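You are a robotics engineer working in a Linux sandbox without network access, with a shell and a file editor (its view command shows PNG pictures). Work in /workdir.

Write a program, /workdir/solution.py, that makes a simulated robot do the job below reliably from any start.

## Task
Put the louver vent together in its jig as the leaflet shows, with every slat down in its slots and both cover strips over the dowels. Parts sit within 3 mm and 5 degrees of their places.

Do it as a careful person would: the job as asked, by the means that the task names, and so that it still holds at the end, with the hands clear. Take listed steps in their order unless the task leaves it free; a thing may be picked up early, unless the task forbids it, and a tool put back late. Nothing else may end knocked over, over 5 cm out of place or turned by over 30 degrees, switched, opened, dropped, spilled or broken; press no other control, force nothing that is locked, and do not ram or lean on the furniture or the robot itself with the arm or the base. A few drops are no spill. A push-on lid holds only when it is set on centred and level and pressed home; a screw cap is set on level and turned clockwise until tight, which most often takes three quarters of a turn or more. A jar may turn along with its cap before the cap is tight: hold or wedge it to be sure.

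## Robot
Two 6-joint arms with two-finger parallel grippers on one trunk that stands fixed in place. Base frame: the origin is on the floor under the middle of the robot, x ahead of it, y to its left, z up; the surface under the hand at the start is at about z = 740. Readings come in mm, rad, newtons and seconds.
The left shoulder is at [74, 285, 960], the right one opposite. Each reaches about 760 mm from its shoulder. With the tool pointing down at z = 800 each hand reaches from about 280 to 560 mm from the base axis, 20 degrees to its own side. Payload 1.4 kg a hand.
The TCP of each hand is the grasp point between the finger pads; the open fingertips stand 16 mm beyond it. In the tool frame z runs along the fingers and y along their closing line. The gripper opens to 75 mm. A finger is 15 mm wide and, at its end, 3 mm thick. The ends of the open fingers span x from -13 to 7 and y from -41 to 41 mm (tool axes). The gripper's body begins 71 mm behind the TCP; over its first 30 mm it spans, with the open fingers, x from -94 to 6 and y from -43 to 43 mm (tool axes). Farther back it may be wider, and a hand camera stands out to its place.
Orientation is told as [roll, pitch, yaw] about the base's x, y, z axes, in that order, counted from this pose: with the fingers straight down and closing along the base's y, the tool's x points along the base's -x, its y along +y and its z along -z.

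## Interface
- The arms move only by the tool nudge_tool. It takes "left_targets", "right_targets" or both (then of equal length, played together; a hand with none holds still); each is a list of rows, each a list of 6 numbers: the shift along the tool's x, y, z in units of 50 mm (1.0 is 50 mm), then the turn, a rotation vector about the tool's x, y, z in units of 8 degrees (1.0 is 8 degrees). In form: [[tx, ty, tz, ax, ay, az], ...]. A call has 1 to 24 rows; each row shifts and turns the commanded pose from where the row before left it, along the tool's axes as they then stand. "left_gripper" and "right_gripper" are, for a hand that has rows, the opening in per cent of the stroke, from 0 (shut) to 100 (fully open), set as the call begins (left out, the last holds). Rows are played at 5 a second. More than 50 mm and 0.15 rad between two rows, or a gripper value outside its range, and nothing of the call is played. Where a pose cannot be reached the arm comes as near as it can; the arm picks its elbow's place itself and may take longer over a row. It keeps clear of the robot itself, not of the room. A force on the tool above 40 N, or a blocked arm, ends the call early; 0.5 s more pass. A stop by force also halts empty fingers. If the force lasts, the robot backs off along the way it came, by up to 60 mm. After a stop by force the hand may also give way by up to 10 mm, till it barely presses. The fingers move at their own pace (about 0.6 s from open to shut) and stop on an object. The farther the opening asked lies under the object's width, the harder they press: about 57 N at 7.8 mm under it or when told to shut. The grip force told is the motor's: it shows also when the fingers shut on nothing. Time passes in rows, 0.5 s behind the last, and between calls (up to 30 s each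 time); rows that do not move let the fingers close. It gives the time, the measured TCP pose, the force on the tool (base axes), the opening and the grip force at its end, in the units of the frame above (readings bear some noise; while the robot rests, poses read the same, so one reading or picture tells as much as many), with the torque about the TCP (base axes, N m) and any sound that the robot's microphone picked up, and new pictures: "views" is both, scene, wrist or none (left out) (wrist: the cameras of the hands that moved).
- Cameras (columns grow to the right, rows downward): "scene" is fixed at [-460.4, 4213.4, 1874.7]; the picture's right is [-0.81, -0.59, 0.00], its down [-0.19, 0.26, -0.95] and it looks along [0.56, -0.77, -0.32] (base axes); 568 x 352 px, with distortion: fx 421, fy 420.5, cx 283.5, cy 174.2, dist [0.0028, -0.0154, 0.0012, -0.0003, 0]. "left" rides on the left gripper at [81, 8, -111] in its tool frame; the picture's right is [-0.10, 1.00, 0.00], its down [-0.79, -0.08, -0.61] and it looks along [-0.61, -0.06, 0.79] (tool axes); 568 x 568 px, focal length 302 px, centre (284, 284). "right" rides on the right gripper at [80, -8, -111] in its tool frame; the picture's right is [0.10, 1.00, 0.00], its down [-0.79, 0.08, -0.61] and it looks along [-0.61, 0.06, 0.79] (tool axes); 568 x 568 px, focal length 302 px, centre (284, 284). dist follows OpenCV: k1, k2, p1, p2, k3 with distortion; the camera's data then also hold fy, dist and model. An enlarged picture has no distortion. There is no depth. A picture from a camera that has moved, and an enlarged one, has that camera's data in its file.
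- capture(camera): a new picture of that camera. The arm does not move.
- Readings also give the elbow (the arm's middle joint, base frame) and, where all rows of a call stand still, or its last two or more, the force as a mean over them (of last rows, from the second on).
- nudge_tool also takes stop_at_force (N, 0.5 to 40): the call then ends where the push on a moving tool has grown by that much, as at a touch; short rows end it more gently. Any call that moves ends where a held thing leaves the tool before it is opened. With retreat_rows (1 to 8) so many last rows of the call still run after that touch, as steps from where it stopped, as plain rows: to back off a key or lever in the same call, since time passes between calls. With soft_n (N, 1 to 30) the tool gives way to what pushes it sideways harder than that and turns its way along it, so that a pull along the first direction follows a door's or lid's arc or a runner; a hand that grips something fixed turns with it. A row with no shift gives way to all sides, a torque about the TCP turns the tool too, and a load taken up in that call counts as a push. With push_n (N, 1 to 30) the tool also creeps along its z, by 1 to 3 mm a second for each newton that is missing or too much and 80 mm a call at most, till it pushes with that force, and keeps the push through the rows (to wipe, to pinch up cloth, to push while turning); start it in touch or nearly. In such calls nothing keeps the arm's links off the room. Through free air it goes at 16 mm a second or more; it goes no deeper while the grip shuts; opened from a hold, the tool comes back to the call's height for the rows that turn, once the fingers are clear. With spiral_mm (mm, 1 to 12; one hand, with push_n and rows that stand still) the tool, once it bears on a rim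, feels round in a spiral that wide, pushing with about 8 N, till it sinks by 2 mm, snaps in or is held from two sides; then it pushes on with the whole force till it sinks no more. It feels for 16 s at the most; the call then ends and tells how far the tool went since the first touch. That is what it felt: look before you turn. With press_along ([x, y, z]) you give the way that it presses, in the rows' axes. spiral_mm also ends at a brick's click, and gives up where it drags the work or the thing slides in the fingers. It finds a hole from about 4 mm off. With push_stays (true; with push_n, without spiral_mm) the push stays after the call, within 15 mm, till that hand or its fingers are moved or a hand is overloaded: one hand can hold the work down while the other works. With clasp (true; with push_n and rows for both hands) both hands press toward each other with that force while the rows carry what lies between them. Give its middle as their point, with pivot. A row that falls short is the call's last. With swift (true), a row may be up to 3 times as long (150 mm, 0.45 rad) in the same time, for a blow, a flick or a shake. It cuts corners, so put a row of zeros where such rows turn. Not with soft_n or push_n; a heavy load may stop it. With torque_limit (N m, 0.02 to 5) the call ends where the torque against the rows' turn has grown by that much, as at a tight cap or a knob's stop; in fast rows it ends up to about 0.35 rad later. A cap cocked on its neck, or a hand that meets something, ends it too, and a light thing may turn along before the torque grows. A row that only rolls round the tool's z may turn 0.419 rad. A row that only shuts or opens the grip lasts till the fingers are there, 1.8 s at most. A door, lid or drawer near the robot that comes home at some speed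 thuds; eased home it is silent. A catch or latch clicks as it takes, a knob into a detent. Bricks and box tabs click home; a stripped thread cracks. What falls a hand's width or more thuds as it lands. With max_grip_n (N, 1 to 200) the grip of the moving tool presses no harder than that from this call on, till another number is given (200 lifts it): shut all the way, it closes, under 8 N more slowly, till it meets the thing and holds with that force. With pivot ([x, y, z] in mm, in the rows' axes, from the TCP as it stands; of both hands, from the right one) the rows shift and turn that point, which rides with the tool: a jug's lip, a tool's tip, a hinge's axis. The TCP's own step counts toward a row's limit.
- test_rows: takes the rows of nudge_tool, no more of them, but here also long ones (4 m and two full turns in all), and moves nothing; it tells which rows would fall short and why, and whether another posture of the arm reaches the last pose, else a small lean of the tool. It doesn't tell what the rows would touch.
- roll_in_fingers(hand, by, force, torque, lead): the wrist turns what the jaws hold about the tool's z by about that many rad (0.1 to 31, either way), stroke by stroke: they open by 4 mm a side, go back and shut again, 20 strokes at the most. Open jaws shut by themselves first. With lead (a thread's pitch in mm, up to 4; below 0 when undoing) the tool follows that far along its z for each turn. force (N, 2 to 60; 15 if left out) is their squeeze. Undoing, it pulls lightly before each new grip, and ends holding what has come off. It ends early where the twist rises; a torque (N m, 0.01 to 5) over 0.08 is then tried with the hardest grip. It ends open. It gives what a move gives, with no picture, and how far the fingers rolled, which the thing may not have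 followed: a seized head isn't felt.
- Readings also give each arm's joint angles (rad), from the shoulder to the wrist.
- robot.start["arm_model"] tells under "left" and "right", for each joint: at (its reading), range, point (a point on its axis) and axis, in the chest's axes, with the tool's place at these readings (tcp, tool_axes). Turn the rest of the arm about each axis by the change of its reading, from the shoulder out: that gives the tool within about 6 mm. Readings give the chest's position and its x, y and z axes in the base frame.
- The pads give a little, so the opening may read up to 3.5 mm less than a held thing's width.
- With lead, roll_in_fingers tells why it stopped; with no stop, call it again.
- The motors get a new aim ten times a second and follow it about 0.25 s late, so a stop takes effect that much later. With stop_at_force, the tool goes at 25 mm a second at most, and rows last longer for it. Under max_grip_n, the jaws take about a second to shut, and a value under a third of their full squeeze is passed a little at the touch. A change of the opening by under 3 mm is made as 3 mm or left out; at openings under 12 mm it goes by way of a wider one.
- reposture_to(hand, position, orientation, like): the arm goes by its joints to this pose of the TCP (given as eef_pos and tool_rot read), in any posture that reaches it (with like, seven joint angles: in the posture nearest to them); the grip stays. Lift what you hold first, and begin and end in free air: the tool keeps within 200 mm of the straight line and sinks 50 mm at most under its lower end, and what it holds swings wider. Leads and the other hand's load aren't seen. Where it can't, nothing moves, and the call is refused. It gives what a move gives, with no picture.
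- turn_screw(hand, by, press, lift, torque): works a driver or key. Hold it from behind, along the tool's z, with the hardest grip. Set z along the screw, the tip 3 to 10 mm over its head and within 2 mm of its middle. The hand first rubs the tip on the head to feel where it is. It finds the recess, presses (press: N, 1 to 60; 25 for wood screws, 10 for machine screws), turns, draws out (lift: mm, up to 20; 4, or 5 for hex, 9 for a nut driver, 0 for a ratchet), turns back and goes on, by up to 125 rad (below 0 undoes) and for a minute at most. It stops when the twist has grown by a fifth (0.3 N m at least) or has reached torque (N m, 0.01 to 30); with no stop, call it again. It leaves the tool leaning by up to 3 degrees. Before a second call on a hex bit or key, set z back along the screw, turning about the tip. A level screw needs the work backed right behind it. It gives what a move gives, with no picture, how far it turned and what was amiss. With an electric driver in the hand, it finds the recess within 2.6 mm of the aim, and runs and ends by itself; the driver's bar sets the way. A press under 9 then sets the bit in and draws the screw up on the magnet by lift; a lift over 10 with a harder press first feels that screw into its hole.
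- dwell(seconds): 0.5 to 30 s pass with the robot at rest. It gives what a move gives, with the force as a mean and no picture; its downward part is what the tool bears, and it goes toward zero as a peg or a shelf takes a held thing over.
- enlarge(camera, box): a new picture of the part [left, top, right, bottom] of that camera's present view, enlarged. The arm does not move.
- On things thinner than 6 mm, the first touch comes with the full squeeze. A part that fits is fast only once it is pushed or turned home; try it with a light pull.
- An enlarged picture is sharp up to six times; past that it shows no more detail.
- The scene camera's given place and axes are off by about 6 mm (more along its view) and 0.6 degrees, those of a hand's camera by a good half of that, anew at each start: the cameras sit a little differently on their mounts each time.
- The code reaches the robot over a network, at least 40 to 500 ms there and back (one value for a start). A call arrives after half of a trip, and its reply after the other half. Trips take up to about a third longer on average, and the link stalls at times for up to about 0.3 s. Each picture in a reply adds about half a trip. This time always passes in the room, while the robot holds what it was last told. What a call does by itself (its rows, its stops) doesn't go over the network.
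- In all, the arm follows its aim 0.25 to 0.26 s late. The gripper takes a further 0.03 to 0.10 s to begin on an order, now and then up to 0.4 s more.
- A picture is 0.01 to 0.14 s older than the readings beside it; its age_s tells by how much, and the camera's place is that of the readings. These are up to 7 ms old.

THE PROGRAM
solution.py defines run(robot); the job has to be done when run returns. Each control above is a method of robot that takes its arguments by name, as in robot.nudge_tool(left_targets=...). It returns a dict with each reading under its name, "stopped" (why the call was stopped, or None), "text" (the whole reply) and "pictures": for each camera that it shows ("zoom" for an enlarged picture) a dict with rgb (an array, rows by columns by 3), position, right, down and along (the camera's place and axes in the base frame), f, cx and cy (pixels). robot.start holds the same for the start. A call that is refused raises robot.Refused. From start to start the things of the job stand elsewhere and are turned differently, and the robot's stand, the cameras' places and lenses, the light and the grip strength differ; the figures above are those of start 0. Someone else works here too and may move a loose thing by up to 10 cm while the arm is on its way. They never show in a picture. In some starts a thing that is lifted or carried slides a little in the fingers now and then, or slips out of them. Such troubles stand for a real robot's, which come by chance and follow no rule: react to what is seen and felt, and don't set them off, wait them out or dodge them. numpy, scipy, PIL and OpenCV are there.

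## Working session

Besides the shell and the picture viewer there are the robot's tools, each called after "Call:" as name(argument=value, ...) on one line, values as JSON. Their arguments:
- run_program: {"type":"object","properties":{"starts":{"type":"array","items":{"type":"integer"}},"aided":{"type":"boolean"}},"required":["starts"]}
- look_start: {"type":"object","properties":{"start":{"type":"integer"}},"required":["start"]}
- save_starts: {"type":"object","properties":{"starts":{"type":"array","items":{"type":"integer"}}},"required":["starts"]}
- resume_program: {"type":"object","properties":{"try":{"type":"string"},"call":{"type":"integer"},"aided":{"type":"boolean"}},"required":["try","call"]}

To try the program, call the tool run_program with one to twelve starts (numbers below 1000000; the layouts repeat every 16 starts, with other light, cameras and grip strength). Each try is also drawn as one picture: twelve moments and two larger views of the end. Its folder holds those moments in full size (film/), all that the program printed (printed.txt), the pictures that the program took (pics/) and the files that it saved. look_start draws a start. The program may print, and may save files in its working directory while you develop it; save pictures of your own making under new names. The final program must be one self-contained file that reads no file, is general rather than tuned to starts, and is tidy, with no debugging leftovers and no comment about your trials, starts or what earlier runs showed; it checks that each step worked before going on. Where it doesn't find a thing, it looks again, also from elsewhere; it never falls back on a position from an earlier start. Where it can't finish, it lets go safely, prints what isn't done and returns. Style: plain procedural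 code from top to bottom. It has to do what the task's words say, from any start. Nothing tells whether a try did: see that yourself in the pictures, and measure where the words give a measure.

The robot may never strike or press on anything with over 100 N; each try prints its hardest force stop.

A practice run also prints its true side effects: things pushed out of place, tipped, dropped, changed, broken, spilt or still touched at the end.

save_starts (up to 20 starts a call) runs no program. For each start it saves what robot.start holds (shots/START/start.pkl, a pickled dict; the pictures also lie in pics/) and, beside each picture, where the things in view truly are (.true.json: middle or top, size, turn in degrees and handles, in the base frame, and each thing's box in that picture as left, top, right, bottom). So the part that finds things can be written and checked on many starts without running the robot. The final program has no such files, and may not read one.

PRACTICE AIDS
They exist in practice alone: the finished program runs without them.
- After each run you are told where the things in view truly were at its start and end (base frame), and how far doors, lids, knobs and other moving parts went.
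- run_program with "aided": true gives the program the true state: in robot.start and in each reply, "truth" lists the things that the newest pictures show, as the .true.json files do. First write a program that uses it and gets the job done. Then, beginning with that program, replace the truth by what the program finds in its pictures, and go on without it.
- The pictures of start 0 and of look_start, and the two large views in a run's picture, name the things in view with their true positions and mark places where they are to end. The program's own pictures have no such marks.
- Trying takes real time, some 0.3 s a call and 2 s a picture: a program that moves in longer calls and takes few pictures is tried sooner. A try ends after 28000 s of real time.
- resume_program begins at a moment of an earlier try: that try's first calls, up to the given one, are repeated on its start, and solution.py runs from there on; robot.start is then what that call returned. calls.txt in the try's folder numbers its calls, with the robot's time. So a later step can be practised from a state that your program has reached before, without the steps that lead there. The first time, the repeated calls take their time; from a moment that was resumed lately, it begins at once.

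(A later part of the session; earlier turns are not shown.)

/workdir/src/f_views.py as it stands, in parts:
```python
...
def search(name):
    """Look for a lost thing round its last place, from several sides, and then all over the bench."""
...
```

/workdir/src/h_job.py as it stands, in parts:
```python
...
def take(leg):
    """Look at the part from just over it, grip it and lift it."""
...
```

```bash
cd /workdir; cat > /tmp/a7.py <<'E'
import glob,re,numpy as np
for f in sorted(glob.glob('runs/0[12][0-9]_*/trace.txt'))[-70:]:
    L=open(f).read().split('\n')
    for i,l in enumerate(L):
        m=re.search(r'\[(\d+)\] LEG (\w+ \w+) (left|right) cost (\S+) tip \[(.*?)\] z (\[.*?\]) lift',l)
        if not m: continue
        tip=np.array(m[5].split(),float);k=m[2]
        lim=9 if 'stile' in k or 'rail' in k else 13 if 'slat' in k else 2.5 if 'strip' in k else 99
        if tip[2]>lim:
            nxt=next((x for x in L[i+1:] if 'SETBACK' in x or 'SEAT' in x or 'END' in x),'')
            print(f[5:17],m[1],k,tip,m[6],nxt[:70])
E
python3 /tmp/a7.py; sed -n 1,168p src/b_models.py | grep -n "FINGER\|def \|half" | head -50
```

```text
019_start1/t 788 slat 1 [20.9  0.3 17.9] [0.22, -0.03, -0.97] [814] SEAT 16 far strip t=1962 cpu=87
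019_start3/t 894 strip 2 [134.7   0.2   2.6] [-0.57, 0.01, -0.82] [919] SEAT 17 near strip t=2145 cpu=80
019_start3/t 938 strip 1 [-22.2  -0.1   2.7] [0.58, 0.0, -0.82] [969] END 18 t=2260 cpu=87
020_start100 218 rail 2 [-54.    0.6  20.3] [0.77, -0.03, -0.64] [242] SEAT 4 far left dowel t=459 cpu=29
020_start103 196 rail 1 [30.2 -0.1  9.7] [-0.25, 0.0, -0.97] [222] SEAT 3 right rail t=404 cpu=39
020_start104 138 rail 2 [-12.8   0.    9.8] [0.72, 0.0, -0.69] [169] SEAT 3 right rail t=370 cpu=25
020_start96/ 229 rail 1 [ 0.7 -0.4 14.4] [0.43, 0.0, -0.9] [256] SEAT 4 far left dowel t=492 cpu=46
021_start100 229 rail 1 [-21.1   0.2  20. ] [0.6, -0.05, -0.8] [261] SEAT 3 right rail t=612 cpu=43
021_start100 282 rail 2 [-23.6   0.1  19.1] [0.67, -0.03, -0.74] [301] SETBACK in glide : the arm was stopped
021_start108 175 rail 2 [ 0.6  0.1 19.3] [-0.28, -0.02, -0.96] [198] SEAT 3 right rail t=491 cpu=31
021_start108 223 rail 1 [-0.7 -0.1 16.1] [-0.0, 0.0, -1.0] [248] SEAT 4 far left dowel t=595 cpu=36
021_start109 159 near stile [-1.8 -1.9 18.9] [0.23, 0.06, -0.97] [183] SEAT 2 left rail t=429 cpu=29
021_start109 254 rail 2 [-19.4   0.1  15.4] [0.18, -0.0, -0.98] [282] SEAT 4 far left dowel t=680 cpu=40
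021_start109 1553 slat 3 [32.9  0.6 13.5] [0.72, -0.02, -0.7] [1577] SETBACK in put_in : the slat 3 did not go in
021_start109 1578 slat 3 [31.   0.8 13.9] [0.72, -0.02, -0.7] [1610] SETBACK in put_in : the slat 3 did not go in
021_start109 1611 slat 3 [30.4  0.9 14.8] [0.71, -0.03, -0.71] [1636] SETBACK in put_in : the slat 3 did not go in
021_start111 165 rail 1 [-13.1   0.5  13. ] [0.69, 0.04, -0.72] [169] SETBACK in go : the arm was stopped
022_start208 204 rail 1 [-4.   0.1 15.1] [0.41, -0.02, -0.91] [231] SEAT 4 far left dowel t=634 cpu=33
022_start211 826 strip 2 [-44.1  -0.2   4. ] [0.59, -0.0, -0.81] [853] SEAT 17 near strip t=2547 cpu=95
022_start212 223 rail 2 [-39.5  -0.4  16.5] [0.74, -0.0, -0.67] [255] SEAT 4 far left dowel t=743 cpu=36
022_start212 623 slat 1 [-37.2   0.6  13.1] [0.34, 0.0, -0.94] [648] SETBACK in put_in : the slat 1 did not go in
022_start212 1041 strip 2 [-23.2  -0.2   2.8] [0.57, -0.0, -0.82] [1043] SETBACK in go : there is no free way
022_start212 1044 strip 2 [-23.2  -0.2   2.8] [0.57, -0.0, -0.82] [1044] SETBACK in go : there is no free way
022_start212 1045 strip 2 [-23.2  -0.2   2.8] [0.57, -0.0, -0.82] [1045] SETBACK in go : there is no free way
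022_start215 141 rail 1 [-18.6   0.2  13.8] [0.58, 0.03, -0.81] [166] SEAT 3 right rail t=430 cpu=31
022_start217 188 rail 1 [-2.4  0.  11.8] [0.0, -0.0, -1.0] [216] SEAT 4 far left dowel t=578 cpu=30
022_start218 212 rail 1 [-51.7  -0.1  14.5] [0.75, 0.01, -0.66] [240] SEAT 4 far left dowel t=626 cpu=36
022_start221 178 rail 2 [-21.8   0.   14. ] [0.45, 0.02, -0.89] [204] SEAT 3 right rail t=543 cpu=35
022_start223 206 rail 2 [-0.6 -0.  14.4] [-0.21, 0.0, -0.98] [232] SEAT 4 far left dowel t=663 cpu=36
023_start304 149 near stile [-23.1  -0.1  14. ] [-0.0, 0.03, -1.0] [172] SEAT 2 left rail t=426 cpu=36
023_start304 260 rail 1 [-3.5  0.  14.7] [0.41, -0.02, -0.91] [287] SEAT 4 far left dowel t=728 cpu=52
023_start305 145 near stile [ 0.6 -0.2 16.5] [0.0, -0.05, -1.0] [175] SEAT 2 left rail t=449 cpu=33
023_start308 271 rail 1 [-22.6   0.2  18.1] [0.67, -0.03, -0.74] [274] SETBACK in go : the arm was stopped
023_start311 364 rail 2 [15.  -0.9 17.7] [-0.19, 0.13, -0.97] [387] SEAT 4 far left dowel t=912 cpu=86
023_start317 307 rail 2 [-14.3   0.2  15.5] [0.19, -0.02, -0.98] [331] SETBACK in put_in : the rail 2 did not go in
023_start317 332 rail 2 [-17.7   0.1  16.3] [0.12, -0.03, -0.99] [357] SETBACK in put_in : the rail 2 did not go in
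023_start318 99 far stile [42.5 -0.2 18. ] [0.16, 0.05, -0.99] [130] SEAT 1 near stile t=334 cpu=30
023_start319 673 rail 2 [15.   0.1 12.9] [-0.24, -0.0, -0.97] [679] SETBACK in glide : the arm was stopped
16:FINGER = np.array([(16, -8.4, 1.6), (6, -17.5, 3.3), (0, -21.6, 4.4), (-10.7, -28.2, 6.3), (-26, -38, 12.6),
18:FINGER_FRONT = 7.0
21:def hull(points):
26:def corners(half):
27:    return np.array(list(itertools.product((-1, 1), repeat=3))) * half
30:def block(xs, ys, zs):
34:def line(a, b, n, weight=1.0):
42:def loop(points, counts, weight=1.0):
47:def rim(x, y, z, counts, weight=1.0):
51:def ring(x, z, radius):
56:def bar(half, along, across):
57:    x, y, z = half
63:def jig_shape():
80:def stile_shape(side):
105:def rail_shape():
115:def dowel_shape():
121:def leaflet_shape():
128:def finger_points(side):
129:    return np.array([(x, side * y, z) for z, back, thick in FINGER for x in (back, FINGER_FRONT) for y in (0, thick)])
132:def finger_shape(side):
134:    outer = [(FINGER_FRONT, side * thick, z) for z, back, thick in FINGER[:5]]
135:    inner = [(back, 0, z) for z, back, thick in FINGER[:5]]
137:    edges.append(line((FINGER_FRONT, -side, 16), (FINGER_FRONT, 2.6 * side, 16), 2))
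142:def build_models():
165:    for kind, ((edges, solids), half) in shapes.items():
168:        MODEL[kind] = dict(edges=np.vstack(edges), solids=np.array(padded), half=np.array(half, float))
```

```bash
cd /workdir; sed -n 120,300p src/d_vision.py; cat tools/ed.py; cat tools/build.sh
```

```text
    """The draw z of the prior whose shifts A z meet the most edges, by annealed sampling."""
    rng, steps = JOB['rng'], np.arange(-reach, reach + 0.1, 0.5)
    rows = np.arange(len(A)) * (len(steps) + 2)
    draws = rng.standard_normal((1500, 6))
    draws[0] = 0
    width = max(np.sqrt((A ** 2).sum(1).mean()) / 3, fine)
    while True:
        table = (strengths[..., None] * np.exp(-0.5 * ((offsets[..., None] - steps) / width) ** 2)).max(1)
        table = np.pad(table * weights[:, None], ((0, 0), (1, 1))).ravel()
        stride = np.linalg.cholesky(np.linalg.inv(3 * A.T @ A / len(A) / width ** 2 + 4 * np.eye(6)))
        for _ in range(2):
            bins = np.clip(np.rint(2 * (draws @ A.T + reach)).astype(int) + 1, 0, len(steps) + 1)
            score = table[bins + rows].sum(1) - 0.7 * (draws ** 2).sum(1)
            best = draws[np.argsort(-score)[:20]]
            draws = np.repeat(best, 20, 0) + rng.standard_normal((400, 6)) @ stride.T * rng.uniform(0.2, 1.2, (400, 1))
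            draws[::20] = best
        if width <= fine:
            return best[0]
        width = max(width / 1.7, fine)


def fit_edges(view, C, kind, T, prior, bodies):
    """Fit one model to a view. Gives the measurement and how well the edges bear it out, or None."""
    d, own = np.zeros(6), [kind] * ('solids' in MODEL[kind])
    for first in (True, False):
        moved = T @ twist(d)
        edges, pixels, normals, J = visible_edges(view, C, kind, moved, bodies + [(moved, k, -0.3) for k in own])
        if len(edges) < 10:
            return None
        weights = edges[:, 6]
        scale = view['f'] / np.median(put(inv(C) @ moved, edges[:, :3])[:, 2])
        fine = np.hypot(0.7, 0.3 * scale)
        doubt = np.sqrt(np.einsum('ni,ij,nj->n', J, prior, J).mean()) if first else 0
        reach = int(np.clip(3 * doubt + 3 * fine, 4, 70))
        inward = np.sign(((project(view, (inv(C) @ moved)[:3, 3]) - pixels) * normals).sum(1))
        to_red = inward * (np.abs(edges[:, 0]) < 28) * (kind == 'dowel')
        offsets, strengths = edge_peaks(view, pixels, normals, reach, np.hypot(0.85, 0.25 * scale), to_red)
        offsets += (J @ d)[:, None]
        if doubt > fine:
            root = np.linalg.cholesky(prior)
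            d = root @ best_draw(offsets, strengths, weights, J @ root, reach, 1.2 * fine)
        for width in fine * np.array([1.5, 1.2, 1, 1, 1]):
            near = strengths * np.exp(-0.5 * ((offsets - (J @ d)[:, None]) / width) ** 2)
            total = near.sum(1)
            borne = total / (total + 0.15)
            W = J.T * (borne * weights / (1.3 * width) ** 2)
            H, g = W @ J, W @ ((near * offsets).sum(1) / np.maximum(total, 1e-12))
            d = prior @ np.linalg.solve(np.eye(6) + H @ prior, g)
        if np.abs(J @ d).max() < 2 * fine:
            break
    met = near.max(1)
    crosswise = np.abs(J[:, 0]) > 0.5 * np.linalg.norm(J[:, :3], axis=1)
    ends = crosswise & (np.abs(edges[:, 0]) > 0.75 * MODEL[kind]['half'][0])
    tally = np.array([[weights[part] @ met[part], weights[part].sum()] for part in (~ends, ends)])
    return dict(H=H, g=g, twist=d, tally=tally)


def support(tally):
    """A tally holds the edge samples that were met and those in sight: of the body, and of the ends."""
    return tally[:, 0].sum() / (tally[:, 1].sum() + 3)


def credit(tally):
    """Like support, but the ends count for much: a bar that slid along itself misses only there."""
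    return (tally[:, 0] / (tally[:, 1] + (8, 3))) @ (0.6, 0.4)


def measure(view, name, least=0.42):
    """Fit a thing to a view and take the fit in if the picture bears it out. Gives the edge tally."""
    camera, kind, T = view['hand'] + ' camera', NODE[name]['kind'], pose(name)
    C = pose(camera)
    if not in_picture(view, put(inv(C) @ T, MODEL[kind]['edges'][::2, :3])).any():
        return np.zeros((2, 2))
    A = relation(name, camera)
    bodies = [b for b in bodies_in_room(view['hand']) if b[1] != kind or not np.array_equal(b[0], T)]
    fit = fit_edges(view, C, kind, T, A @ JOB['P'] @ A.T + np.diag(FIT_FLOOR ** 2), bodies)
    if fit is None:
        return np.zeros((2, 2))
    if support(fit['tally']) > least:
        absorb(A, fit['H'], fit['g'], FIT_FLOOR)
    return fit['tally']


def measure_fingers(view):
    """Fit the open fingers to their own camera's picture, which tells how it sits on its mount."""
    take_reading(view['reply'])
    hand, camera = view['hand'], view['hand'] + ' camera'
    offsets = finger_offsets(ARM[hand]['width'])
    both = [MODEL[kind]['edges'] + np.r_[T[:3, 3], 0, 0, 0, 0] for kind, T in offsets.items()]
    MODEL['fingers'] = dict(edges=np.vstack(both), half=MODEL['finger+']['half'])
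    A = relation(hand, camera)
    fit = fit_edges(view, pose(camera), 'fingers', pose(hand), A @ JOB['P'] @ A.T + np.diag(FIT_FLOOR ** 2), [])
    if fit and support(fit['tally']) > 0.55:
        absorb(A, fit['H'], fit['g'], spread(0.3, 1.0))


def register(view, names):
    """Fit things that stand still to a view all at once, which finds the camera's place even if it is far off."""
    take_reading(view['reply'])
    hand, camera = view['hand'], view['hand'] + ' camera'
    C, bodies, rows = pose(camera), bodies_in_room(view['hand']), []
    for name in names:
        kind, T = NODE[name]['kind'], inv(pose('jig')) @ pose(name)
        edges = visible_edges(view, C, kind, pose(name), bodies)[0]
        weight = min(0.6, 70 / (len(edges) + 1))
        rows.append(np.c_[put(T, edges[:, :3]), edges[:, 3:6] @ T[:3, :3].T, edges[:, 6] * weight])
    MODEL['room'] = dict(edges=np.vstack(rows), half=MODEL['jig']['half'])
    A, at = relation('jig', camera), NODE[hand + ' play']['at']
    root = A[:, at] * SURPRISE
    fit = fit_edges(view, C, 'room', pose('jig'), A @ JOB['P'] @ A.T + root @ root.T, [])
    if fit and fit['tally'][:, 1].sum() > 45 and support(fit['tally']) > 0.4:
        surprise = np.linalg.solve(A[:, at], fit['twist'])
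        JOB['P'][at, at] += np.outer(surprise, surprise) / 2
        absorb(A, fit['H'] / 4, fit['g'] / 4, FIT_FLOOR)


def measure_all(view, names=None):
    """Fit the things to a view, those that the camera's place is best fixed by first."""
    take_reading(view['reply'])
    C = inv(pose(view['hand'] + ' camera'))

    def worth(name):
        edges = MODEL[NODE[name]['kind']]['edges']
        own = JOB['P'][NODE[name]['at'], NODE[name]['at']]
        sure = 1 if name == 'jig' else 1 / (1 + np.trace(own[:3, :3]))
        return sure * in_picture(view, put(C @ pose(name), edges[:, :3])).sum()

    names = [n for n in things() if n not in ('leaflet', 'comb', 'block')] if names is None else names
    return {name: measure(view, name) for name in sorted(names, key=worth, reverse=True)}


# ---------------------------------------------------------------- finding things

def on_level(view, C, pixels, height):
    """Where the rays through these pixels meet a level plane."""
    rays = np.concatenate([(pixels - view['centre']) / view['f'], np.ones(pixels.shape[:-1] + (1,))], -1) @ C[:3, :3].T
    return C[:3, 3] + rays * (height - C[2, 3]) / np.minimum(rays[..., 2:], -1e-3)


def off_stops(points):
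    """How far points in the jig's frame lie beside the middle lines of its stops."""
    x, y = np.abs(points[..., 0]) - STOP[0] - 8.5, np.abs(points[..., 1]) - STOP[1] - 8.5
    return np.minimum(np.hypot(x - np.clip(x, -63, 0), y), np.hypot(x, y - np.clip(y, -53, 0)))


def sight_jig(view):
    """Lay the stops over the red pixels of a view, then fit the jig's edges. True if they hold."""
    take_reading(view['reply'])
    saved, camera, rng = snapshot(), view['hand'] + ' camera', JOB['rng']
    r, g, b = cv2.split(cv2.GaussianBlur(view['log'], (0, 0), 0.7))
    pixels = np.argwhere((r - 2 * g + b)[:FREE_ROWS] > 0.4)[:, ::-1]
    ground = on_level(view, pose(camera), pixels, TABLE + BOARD + 10)
    near = np.flatnonzero(np.hypot(ground[:, 0], ground[:, 1]) < 1000)
    if len(near) < 200:
        return False
    near = rng.choice(near, 150, p=unit(np.linalg.norm(ground[near] - pose(camera)[:3, 3], axis=1)) ** 2)
    if 'jig' not in NODE:
        middle = np.percentile(ground[near], [10, 90], axis=0).mean(0)
        set_node('jig', None, shift(*middle[:2], TABLE), spread((70, 70, 0), (0, 0, 15)), 'jig')
    A, eye = relation('jig', camera), inv(pose('jig')) @ pose(camera)
    rays = np.c_[(pixels[near] - view['centre']) / view['f'], np.ones(len(near))]
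    root = np.linalg.cholesky(A @ JOB['P'] @ A.T)
    draws = rng.standard_normal((6000, 6))
    for width in np.geomspace(40, 7, 14):
        eyes = inv(twist(draws @ root.T)) @ eye
        way = rays @ np.swapaxes(eyes[:, :3, :3], 1, 2)
        hits = eyes[:, None, :3, 3] + way * (BOARD + 10 - eyes[:, None, 2:3, 3]) / np.minimum(way[..., 2:], -1e-3)
        score = np.exp(-0.5 * (off_stops(hits) / width) ** 2).sum(1) - 0.6 * (draws ** 2).sum(1)
        order = np.argsort(-score)[:60]
        best, hits = draws[order], hits[order[0]]
        draws = best[rng.integers(60, size=1200)] + rng.multivariate_normal(np.zeros(6), 0.7 * np.cov(best.T), 1200)
    met = hits[off_stops(hits) < 14]
    if (np.bincount((met[:, :2] > 0) @ [1, 2], minlength=4) > 4).sum() >= 3:
        seen, H = inv(eye) @ twist(root @ best[0]), np.diag(spread(5, 1.5) ** -2.0)
        for last in (False, False, True):
            P = JOB['P'].copy()
            absorb(relation('jig', camera), H, H @ untwist(inv(pose('jig')) @ pose(camera) @ seen), FIT_FLOOR)
            JOB['P'] = JOB['P'] if last else P
        if support(measure(view, 'jig')) > 0.5:
            return True
    restore(saved)
def edit(p,*pairs):
    p='/workdir/'+p;s=open(p).read()
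    for a,b in pairs:
        if isinstance(a,tuple):
            i=s.index(a[0]);j=s.index(a[1],i) if a[1] else len(s);s=s[:i]+b+s[j:]
        else:
            assert s.count(a)==1,(p,a,s.count(a));s=s.replace(a,b)
    open(p,'w').write(s)
#!/bin/bash
# build.sh [stop_after|None|clean] [RUN STATE] [extra.py]
cd /workdir; cat src/*.py > solution.py
if [ "$1" != clean ]; then echo "STOP_AFTER=${1:-None}" >> solution.py
 if [ -n "$2" ]; then echo "RESUME='/workdir/runs/$2/$3.pkl'" >> solution.py; python3 -c "import pickle;print('call',pickle.load(open('runs/$2/$3.pkl','rb'))[4])" 2>/dev/null; fi
 cat tools/trace.py >> solution.py; [ -n "$4" ] && cat $4 >> solution.py; fi
python3 -m py_compile solution.py && wc -l solution.py
```

```bash
cd /workdir; cat > /tmp/a8.py <<'E'
import glob,re,numpy as np,collections
N=collections.Counter()
for f in sorted(glob.glob('runs/02[0-3]_*/trace.txt')):
    L=open(f).read().split('\n');take=None
    for i,l in enumerate(L):
        m=re.search(r'\[(\d+)\] LEG (\w+ \w+) (left|right) cost (\S+) tip \[(.*?)\] z (\[.*?\]) open (\d+) askew (\d+)',l)
        if m: take=m;k=[w for w in m[2].split() if w in('stile','rail','slat','strip','dowel')][0];N[k,int(m[8])>12]+=1;drop=False;last=''
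        elif 'LEG' in l: last=re.search(r'tip \[(.*?)\]',l)[1]
        if 'DROP' in l: drop=True
        if 'held thing left' in l and not drop:
            sb=next(x for x in L[i:] if 'SETBACK' in x)
            print(f[5:17],l[:6],take[2],'since',int(l[1:l.index(']')])-int(take[1]),'askew',take[8],take[6],'held',last,sb[7:26])
print(N)
E
python3 /tmp/a8.py
```

```text
020_start101 [73]   far stile since 30 askew 0 [0.41, 0.0, -0.91] held -23.4  -0.2   0.4 TBACK in glide : th
021_start107 [153]  rail 1 since 14 askew 0 [0.57, 0.0, -0.82] held -78.2  -0.1   1.8 ETBACK in go : the 
021_start109 [464]  dowel 1 since 7 askew 0 [-0.97, 0.0, -0.26] held  ETBACK in glide : t
021_start111 [1507] strip 2 since 13 askew 0 [0.21, 0.0, -0.98] held -1.1 -0.2 -1.5 SETBACK in go : the
021_start97/ [1314] strip 2 since 16 askew 0 [0.41, 0.0, -0.91] held  SETBACK in glide : 
022_start210 [175]  rail 2 since 10 askew 16 [0.21, 0.0, -0.98] held  ETBACK in glide : t
022_start210 [195]  rail 2 since 9 askew 0 [0.71, 0.0, -0.71] held  ETBACK in glide : t
022_start212 [518]  slat 1 since 48 askew 0 [0.41, 0.0, -0.91] held -6.9 -0.4  8.5 ETBACK in go : the 
022_start218 [847]  strip 2 since 13 askew 0 [0.57, 0.0, -0.82] held  ETBACK in glide : t
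022_start221 [734]  slat 5 since 19 askew 0 [0.21, 0.0, -0.98] held -0.7  0.   7.5 ETBACK in go : the 
022_start223 [143]  rail 1 since 23 askew 23 [0.71, 0.0, -0.71] held -17.5  -0.1  15.9 ETBACK in go : the 
023_start304 [97]   near stile since 9 askew 0 [0.0, 0.0, -1.0] held  TBACK in glide : th
023_start304 [188]  rail 2 since 15 askew 0 [-0.41, 0.0, -0.91] held 46.2  0.  -2.3 ETBACK in go : the 
023_start309 [498]  dowel 4 since 8 askew 0 [-0.71, 0.0, -0.71] held 17.8  0.   5.7 ETBACK in go : the 
023_start312 [218]  rail 1 since 10 askew 0 [0.57, 0.0, -0.82] held  ETBACK in glide : t
023_start314 [210]  rail 1 since 18 askew 8 [0.41, 0.0, -0.91] held -62.7  -0.1   0.7 ETBACK in go : the 
023_start319 [478]  rail 1 since 17 askew 23 [0.71, 0.0, -0.71] held  ETBACK in glide : t
023_start319 [1472] slat 7 since 26 askew 0 [0.0, 1.0, -0.0] held -23.4   1.8  -0.  SETBACK in go : the
Counter({('slat', False): 320, ('dowel', False): 244, ('rail', False): 111, ('stile', False): 107, ('strip', False): 61, ('rail', True): 42, ('stile', True): 5, ('dowel', True): 4})
```

```bash
cd /workdir; cp -r src src_023; cat > /tmp/a9.py <<'E'
import glob,re,numpy as np,collections
W=collections.defaultdict(list)
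for f in sorted(glob.glob('runs/02[0-3]_*/trace.txt')):
    take=None
    for l in open(f):
        m=re.search(r'LEG (\w+ \w+) .* open (\d+) askew (\d+)',l)
        if m: take=m
        g=re.search(r'grip . 0 -> (\S+)',l)
        if g and take: W[[w for w in take[1].split() if w in('stile','rail','slat','strip','dowel')][0]].append(round(float(g[1])));take=None
for k,v in W.items(): print(k,sorted(collections.Counter(v).items()))
E
python3 /tmp/a9.py; sed -n 1,40p src/c_filter.py | head -70; grep -n "ConvexHull\|outline_bench\|'bench'\|misses" src/*.py tools/*.py
```

```text
stile [(0, 2), (37, 8), (38, 94), (43, 3)]
rail [(0, 3), (37, 22), (38, 111), (42, 1)]
dowel [(0, 1), (8, 137), (9, 77), (38, 1)]
slat [(0, 11), (4, 1), (5, 241), (6, 4), (35, 21)]
strip [(0, 1), (33, 60)]


# ---------------------------------------------------------------- the filter
# Each node is a frame that hangs on a parent: the floor (None), a hand or another node. Its error
# is a twist in its own axes. A hand's true pose follows from its reading and the arm's errors.

PLAY = spread(1.2, 0.2)        # what the arm's error model leaves over at any one posture


def new_states(sigmas):
    P = JOB['P']
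    JOB['P'] = np.pad(P, (0, len(sigmas)))
    at = slice(len(P), len(P) + len(sigmas))
    JOB['P'][at, at] = np.diag(np.square(sigmas))
    return at


def set_node(name, parent, T, sigmas, kind=None):
    """Make a node, or start it afresh, at the pose T in its parent's frame."""
    if name not in NODE:
        NODE[name] = dict(at=new_states(sigmas), kind=kind)
    at, P = NODE[name]['at'], JOB['P']
    P[at], P[:, at] = 0, 0
    P[at, at] = np.diag(np.square(sigmas))
    NODE[name].update(parent=parent, T=T, known=True)


def loosen(name, sigmas, about=np.eye(4)):
    """Add doubt to a node, told in a frame that has the given pose in the node's own."""
    at, root = NODE[name]['at'], adjoint(about) * sigmas
    JOB['P'][at, at] += root @ root.T


def start_filter(start):
    JOB.update(P=np.zeros((0, 0)), rng=np.random.default_rng(1), shyness=0, bench=None)
    for hand in HANDS:
        learn_arm(start, hand)
        ARM[hand].update(read=reading(start, hand), command=reading(start, hand), bias=np.zeros(6),
                         at=new_states([0.035] * 6 + [0, 0.002, 0.003, 0.025, 0.025, 0.02]))
        set_node(hand + ' base', None, np.eye(4), np.zeros(6))
src/a_head.py:14:from scipy.spatial import ConvexHull
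src/b_models.py:22:    planes = ConvexHull(np.array(points, float)).equations
src/d_vision.py:183:    """Like support, but the ends count for much: a bar that slid along itself misses only there."""
src/e_motion.py:81:    return -(points[..., :2] @ JOB['bench'][:, :2].T + JOB['bench'][:, 2]).max(-1)
src/f_views.py:97:def outline_bench():
src/f_views.py:98:    JOB['bench'] = ConvexHull(np.vstack([marks(name) for name in things()])[:, :2]).equations
src/f_views.py:124:    outline_bench()
src/f_views.py:148:            return outline_bench()
src/g_grasps.py:226:        misses = ARM[hand]['misses'] if hand == holder else 0
src/g_grasps.py:227:        legs.append(dict(cost=puts[hand][0].min() + misses ** 2, hand=hand, grasp=puts[hand][0].argmin()))
src/h_job.py:149:    ARM[hand].update(holds=name, misses=0)
src/h_job.py:266:    way = way_in(kind, leg['part'][2, 3] if kind in ('slat', 'strip') else 0, ARM[hand]['misses'] % 2)
src/h_job.py:267:    ARM[hand]['misses'] += 1
tools/evalcases.py:5:    restore(c['snap']);JOB.update(rng=np.random.default_rng(3),seated=c['seated'],bench=c['bench'],shyness=0);V=[]
tools/mkcases.py:9:    s=snapshot();C.append(dict(run=run,name=name,by=st,snap=(s[0].astype(np.float64),s[1],s[2]),views=[(v['hand'],v['call'],v['reply']) for v in views],args=(doubts,about,loose,slides),seated=list(JOB['seated']),bench=JOB['bench']))
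tools/replay.py:25:    restore(s[0]);JOB.update(reply=s[1],rng=s[2],seated=s[3],eyes=[],setbacks=[],missed=[],shyness=0);JOB['bench']=s[7] if len(s)>7 else ConvexHull(np.vstack([marks(n) for n in things()])[:,:2]).equations;seats=list_seats()
tools/trace.py:15:def _dump(fn,x=None): pickle.dump((snapshot(),JOB['reply'],JOB['rng'],JOB['seated'],TR['calls'],TR['views'],x,JOB['bench']),open(fn+'.pkl','wb'))
tools/vis.py:3:from scipy.spatial import ConvexHull
tools/vis.py:15:    E=ConvexHull(np.array(V,float)).equations
```

```bash
cd /workdir; for f in runs/02[0-3]_*/trace.txt; do grep -B3 -A14 "grip . 0 -> 4[23]" $f | cut -c1-170 | sed "s|^|${f:5:12} |"; done | grep -v settle | head -70; grep -n "'strip'\|'dowel'\|'slat'" src/b_models.py
```

```text
020_start98/ [89] LEG near stile left cost 12.6 tip [-43.9  -0.   -3. ] z [-0.0, 0.0, -1.0] open 75 askew 32 lift 1.9 rel 54
020_start98/ [93]   refit near stile True v [27] moved [-0.2 -0.3  0.4  0.1 -0.1 -0.2] tally [84, 91, 12, 15]
020_start98/ [97]   grip l 0 -> 42.8 45.8N
020_start98/ [101]   refit near stile True v [28] moved [ 7.8 -0.  -4.9 -0.4 -4.4 -0. ] tally [64, 70, 8, 12]
020_start98/ [102] LEG near stile left cost 5.6 tip [-51.4   0.    5.9] z [-0.08, 0.01, -1.0] lift 2.7 rel 54
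020_start98/ [102]   park ['right']
020_start98/ [114]   refit near stile True v [29, 30] moved [-0.  -0.1  0.3 -0.3 -0.  -0.1] tally [62, 71, 4, 12] [105, 126, 29, 36]
020_start98/ [117]   off [0.4 2.  5.4 0.4 2.4 5. ] F [0.3, -1.1, -1.2]
020_start98/ [118]   off [ 0.1  0.6 -0.3  0.1  1.6 -0.6] F [-0.2, 0.6, -1.5]
020_start98/ [121]   refit near stile True v [31] moved [ 0.3 -0.1  0.2 -0.  -0.  -0.1] tally [93, 115, 32, 41]
020_start98/ [121]   off [-0.1 -0.4 -0.5 -0.1  1.7  0.5] F [-0.9, 0.3, 0.0]
020_start98/ [122]   grip l 54 -> 53.6 0.2N
020_start98/ [127]   refit near stile True v [32, 33] moved [ 0.3  0.2 -0.   0.4 -0.  -0.1] tally [134, 151, 34, 42] [86, 94, 14, 15]
020_start98/ [127]   off [-0.3 -0.5 -0.1 -0.3 -0.   0.1] F 
020_start98/ [127] SEAT 2 left rail t=235 cpu=19
020_start98/ [128] LEG rail 1 right cost 15.4 tip [91.9  0.  -1.3] z [-0.21, 0.0, -0.98] open 58 askew 0 stop [490.3  95.6 868.1] aloft True
022_start210 [125] LEG near stile left cost 12.5 tip [-43.9  -0.   -3. ] z [-0.0, 0.0, -1.0] open 75 askew 32 lift 1.9 rel 54
022_start210 [128]   refit near stile True v [34] moved [-0.1 -0.4  0.2  0.   0.  -0.1] tally [78, 84, 12, 15]
022_start210 [133]   grip l 0 -> 42.8 48.9N
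022_start210 [137]   refit near stile True v [35] moved [ 8.2 -0.2 -4.3 -0.1 -4.8 -0.1] tally [62, 70, 8, 12]
022_start210 [138] LEG near stile left cost 5.5 tip [-51.8   0.1   5.6] z [-0.08, 0.0, -1.0] lift 2.7 rel 54
022_start210 [138]   park ['right']
022_start210 [150]   refit near stile True v [36, 37] moved [ 0.  -0.   0.3 -0.1 -0.  -0. ] tally [87, 127, 27, 32] [59, 69, 5, 12]
022_start210 [154]   off [-0.6  2.3  5.6 -0.6  1.2  7.1] F [0.5, 0.1, -2.5]
022_start210 [155]   off [-0.3  1.3 -0.6 -0.3  0.8 -0.3] F [0.8, -0.3, -0.2]
022_start210 [158]   refit near stile True v [38] moved [ 0.  -0.2  0.5 -0.2  0.  -0.1] tally [94, 120, 24, 34]
022_start210 [158]   off [-0.5  0.4  0.  -0.5  1.9  0.4] F [-1.1, 0.6, -0.5]
022_start210 [159]   grip l 54 -> 53.6 0.1N
022_start210 [164]   refit near stile True v [39, 40] moved [ 0.5 -0.1 -0.2  0.7  0.1 -0.1] tally [122, 147, 22, 32] [86, 93, 13, 15]
022_start210 [164]   off [-0.5 -0.3  0.  -0.5  0.4 -0.5] F 
022_start210 [164] SEAT 2 left rail t=431 cpu=31
022_start210 [165] LEG rail 2 right cost 13.6 tip [-31.5   0.   -1.5] z [0.21, 0.0, -0.98] open 58 askew 16 stop [265.7 143.4 759. ] aloft False
022_start210 [169]   refit rail 2 True v [41] moved [-0.4  0.4  0.  -0.1  0.2  0.1] tally [73, 80, 14, 18]
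023_start306 [88] LEG near stile left cost 12.6 tip [-43.9  -0.   -3. ] z [-0.0, 0.0, -1.0] open 75 askew 32 lift 1.9 rel 54
023_start306 [92]   refit near stile True v [28] moved [-0.1 -0.3  0.   0.1 -0.  -0. ] tally [83, 91, 11, 15]
023_start306 [96]   grip l 0 -> 43.1 49.9N
023_start306 [98]   DROP near stile ['glide', 'g', 'take', 'g'] [521.8 292.9 832.7]
023_start306 [100] SETBACK in glide : the arm was stopped
023_start306 [102]   search ['near stile']
023_start306 [110]   find ['near stile'] True [('near stile', [493.0, 312.0, 759.0], -175)] v 29 30
023_start306 [112] LEG near stile left cost 8.0 tip [-88.5  -0.   -1.5] z [-0.21, 0.0, -0.98] open 58 askew 0 lift 1.9 rel 54
023_start306 [116]   refit near stile True v [32] moved [-2.4 -0.7 -0.2 -0.1  0.   0.1] tally [67, 74, 12, 15]
023_start306 [122]   grip l 0 -> 37.6 50.8N
023_start306 [126]   refit near stile True v [33] moved [ 2.2 -0.1 -3.7 -0.1 -0.1 -0. ] tally [49, 58, 8, 12]
023_start306 [127] LEG near stile left cost 2.9 tip [-90.7   0.    2.3] z [-0.21, 0.0, -0.98] lift 1.0 rel 54
023_start306 [127]   park ['right']
023_start306 [139]   refit near stile True v [34, 35] moved [-0.   0.   0.2 -0.3  0.   0. ] tally [80, 114, 29, 44] [51, 58, 7, 12]
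023_start306 [142]   off [0.5 1.6 6.4 0.5 0.4 6.5] F [0.1, 0.4, -1.0]
152:        'strip': (strip, (168, 17, 6)),
153:        'slat': (bar((91.5, 3, 18), 18, 2), (91.5, 3, 18)),
154:        'dowel': (dowel_shape(), (29, 5, 5)),
```

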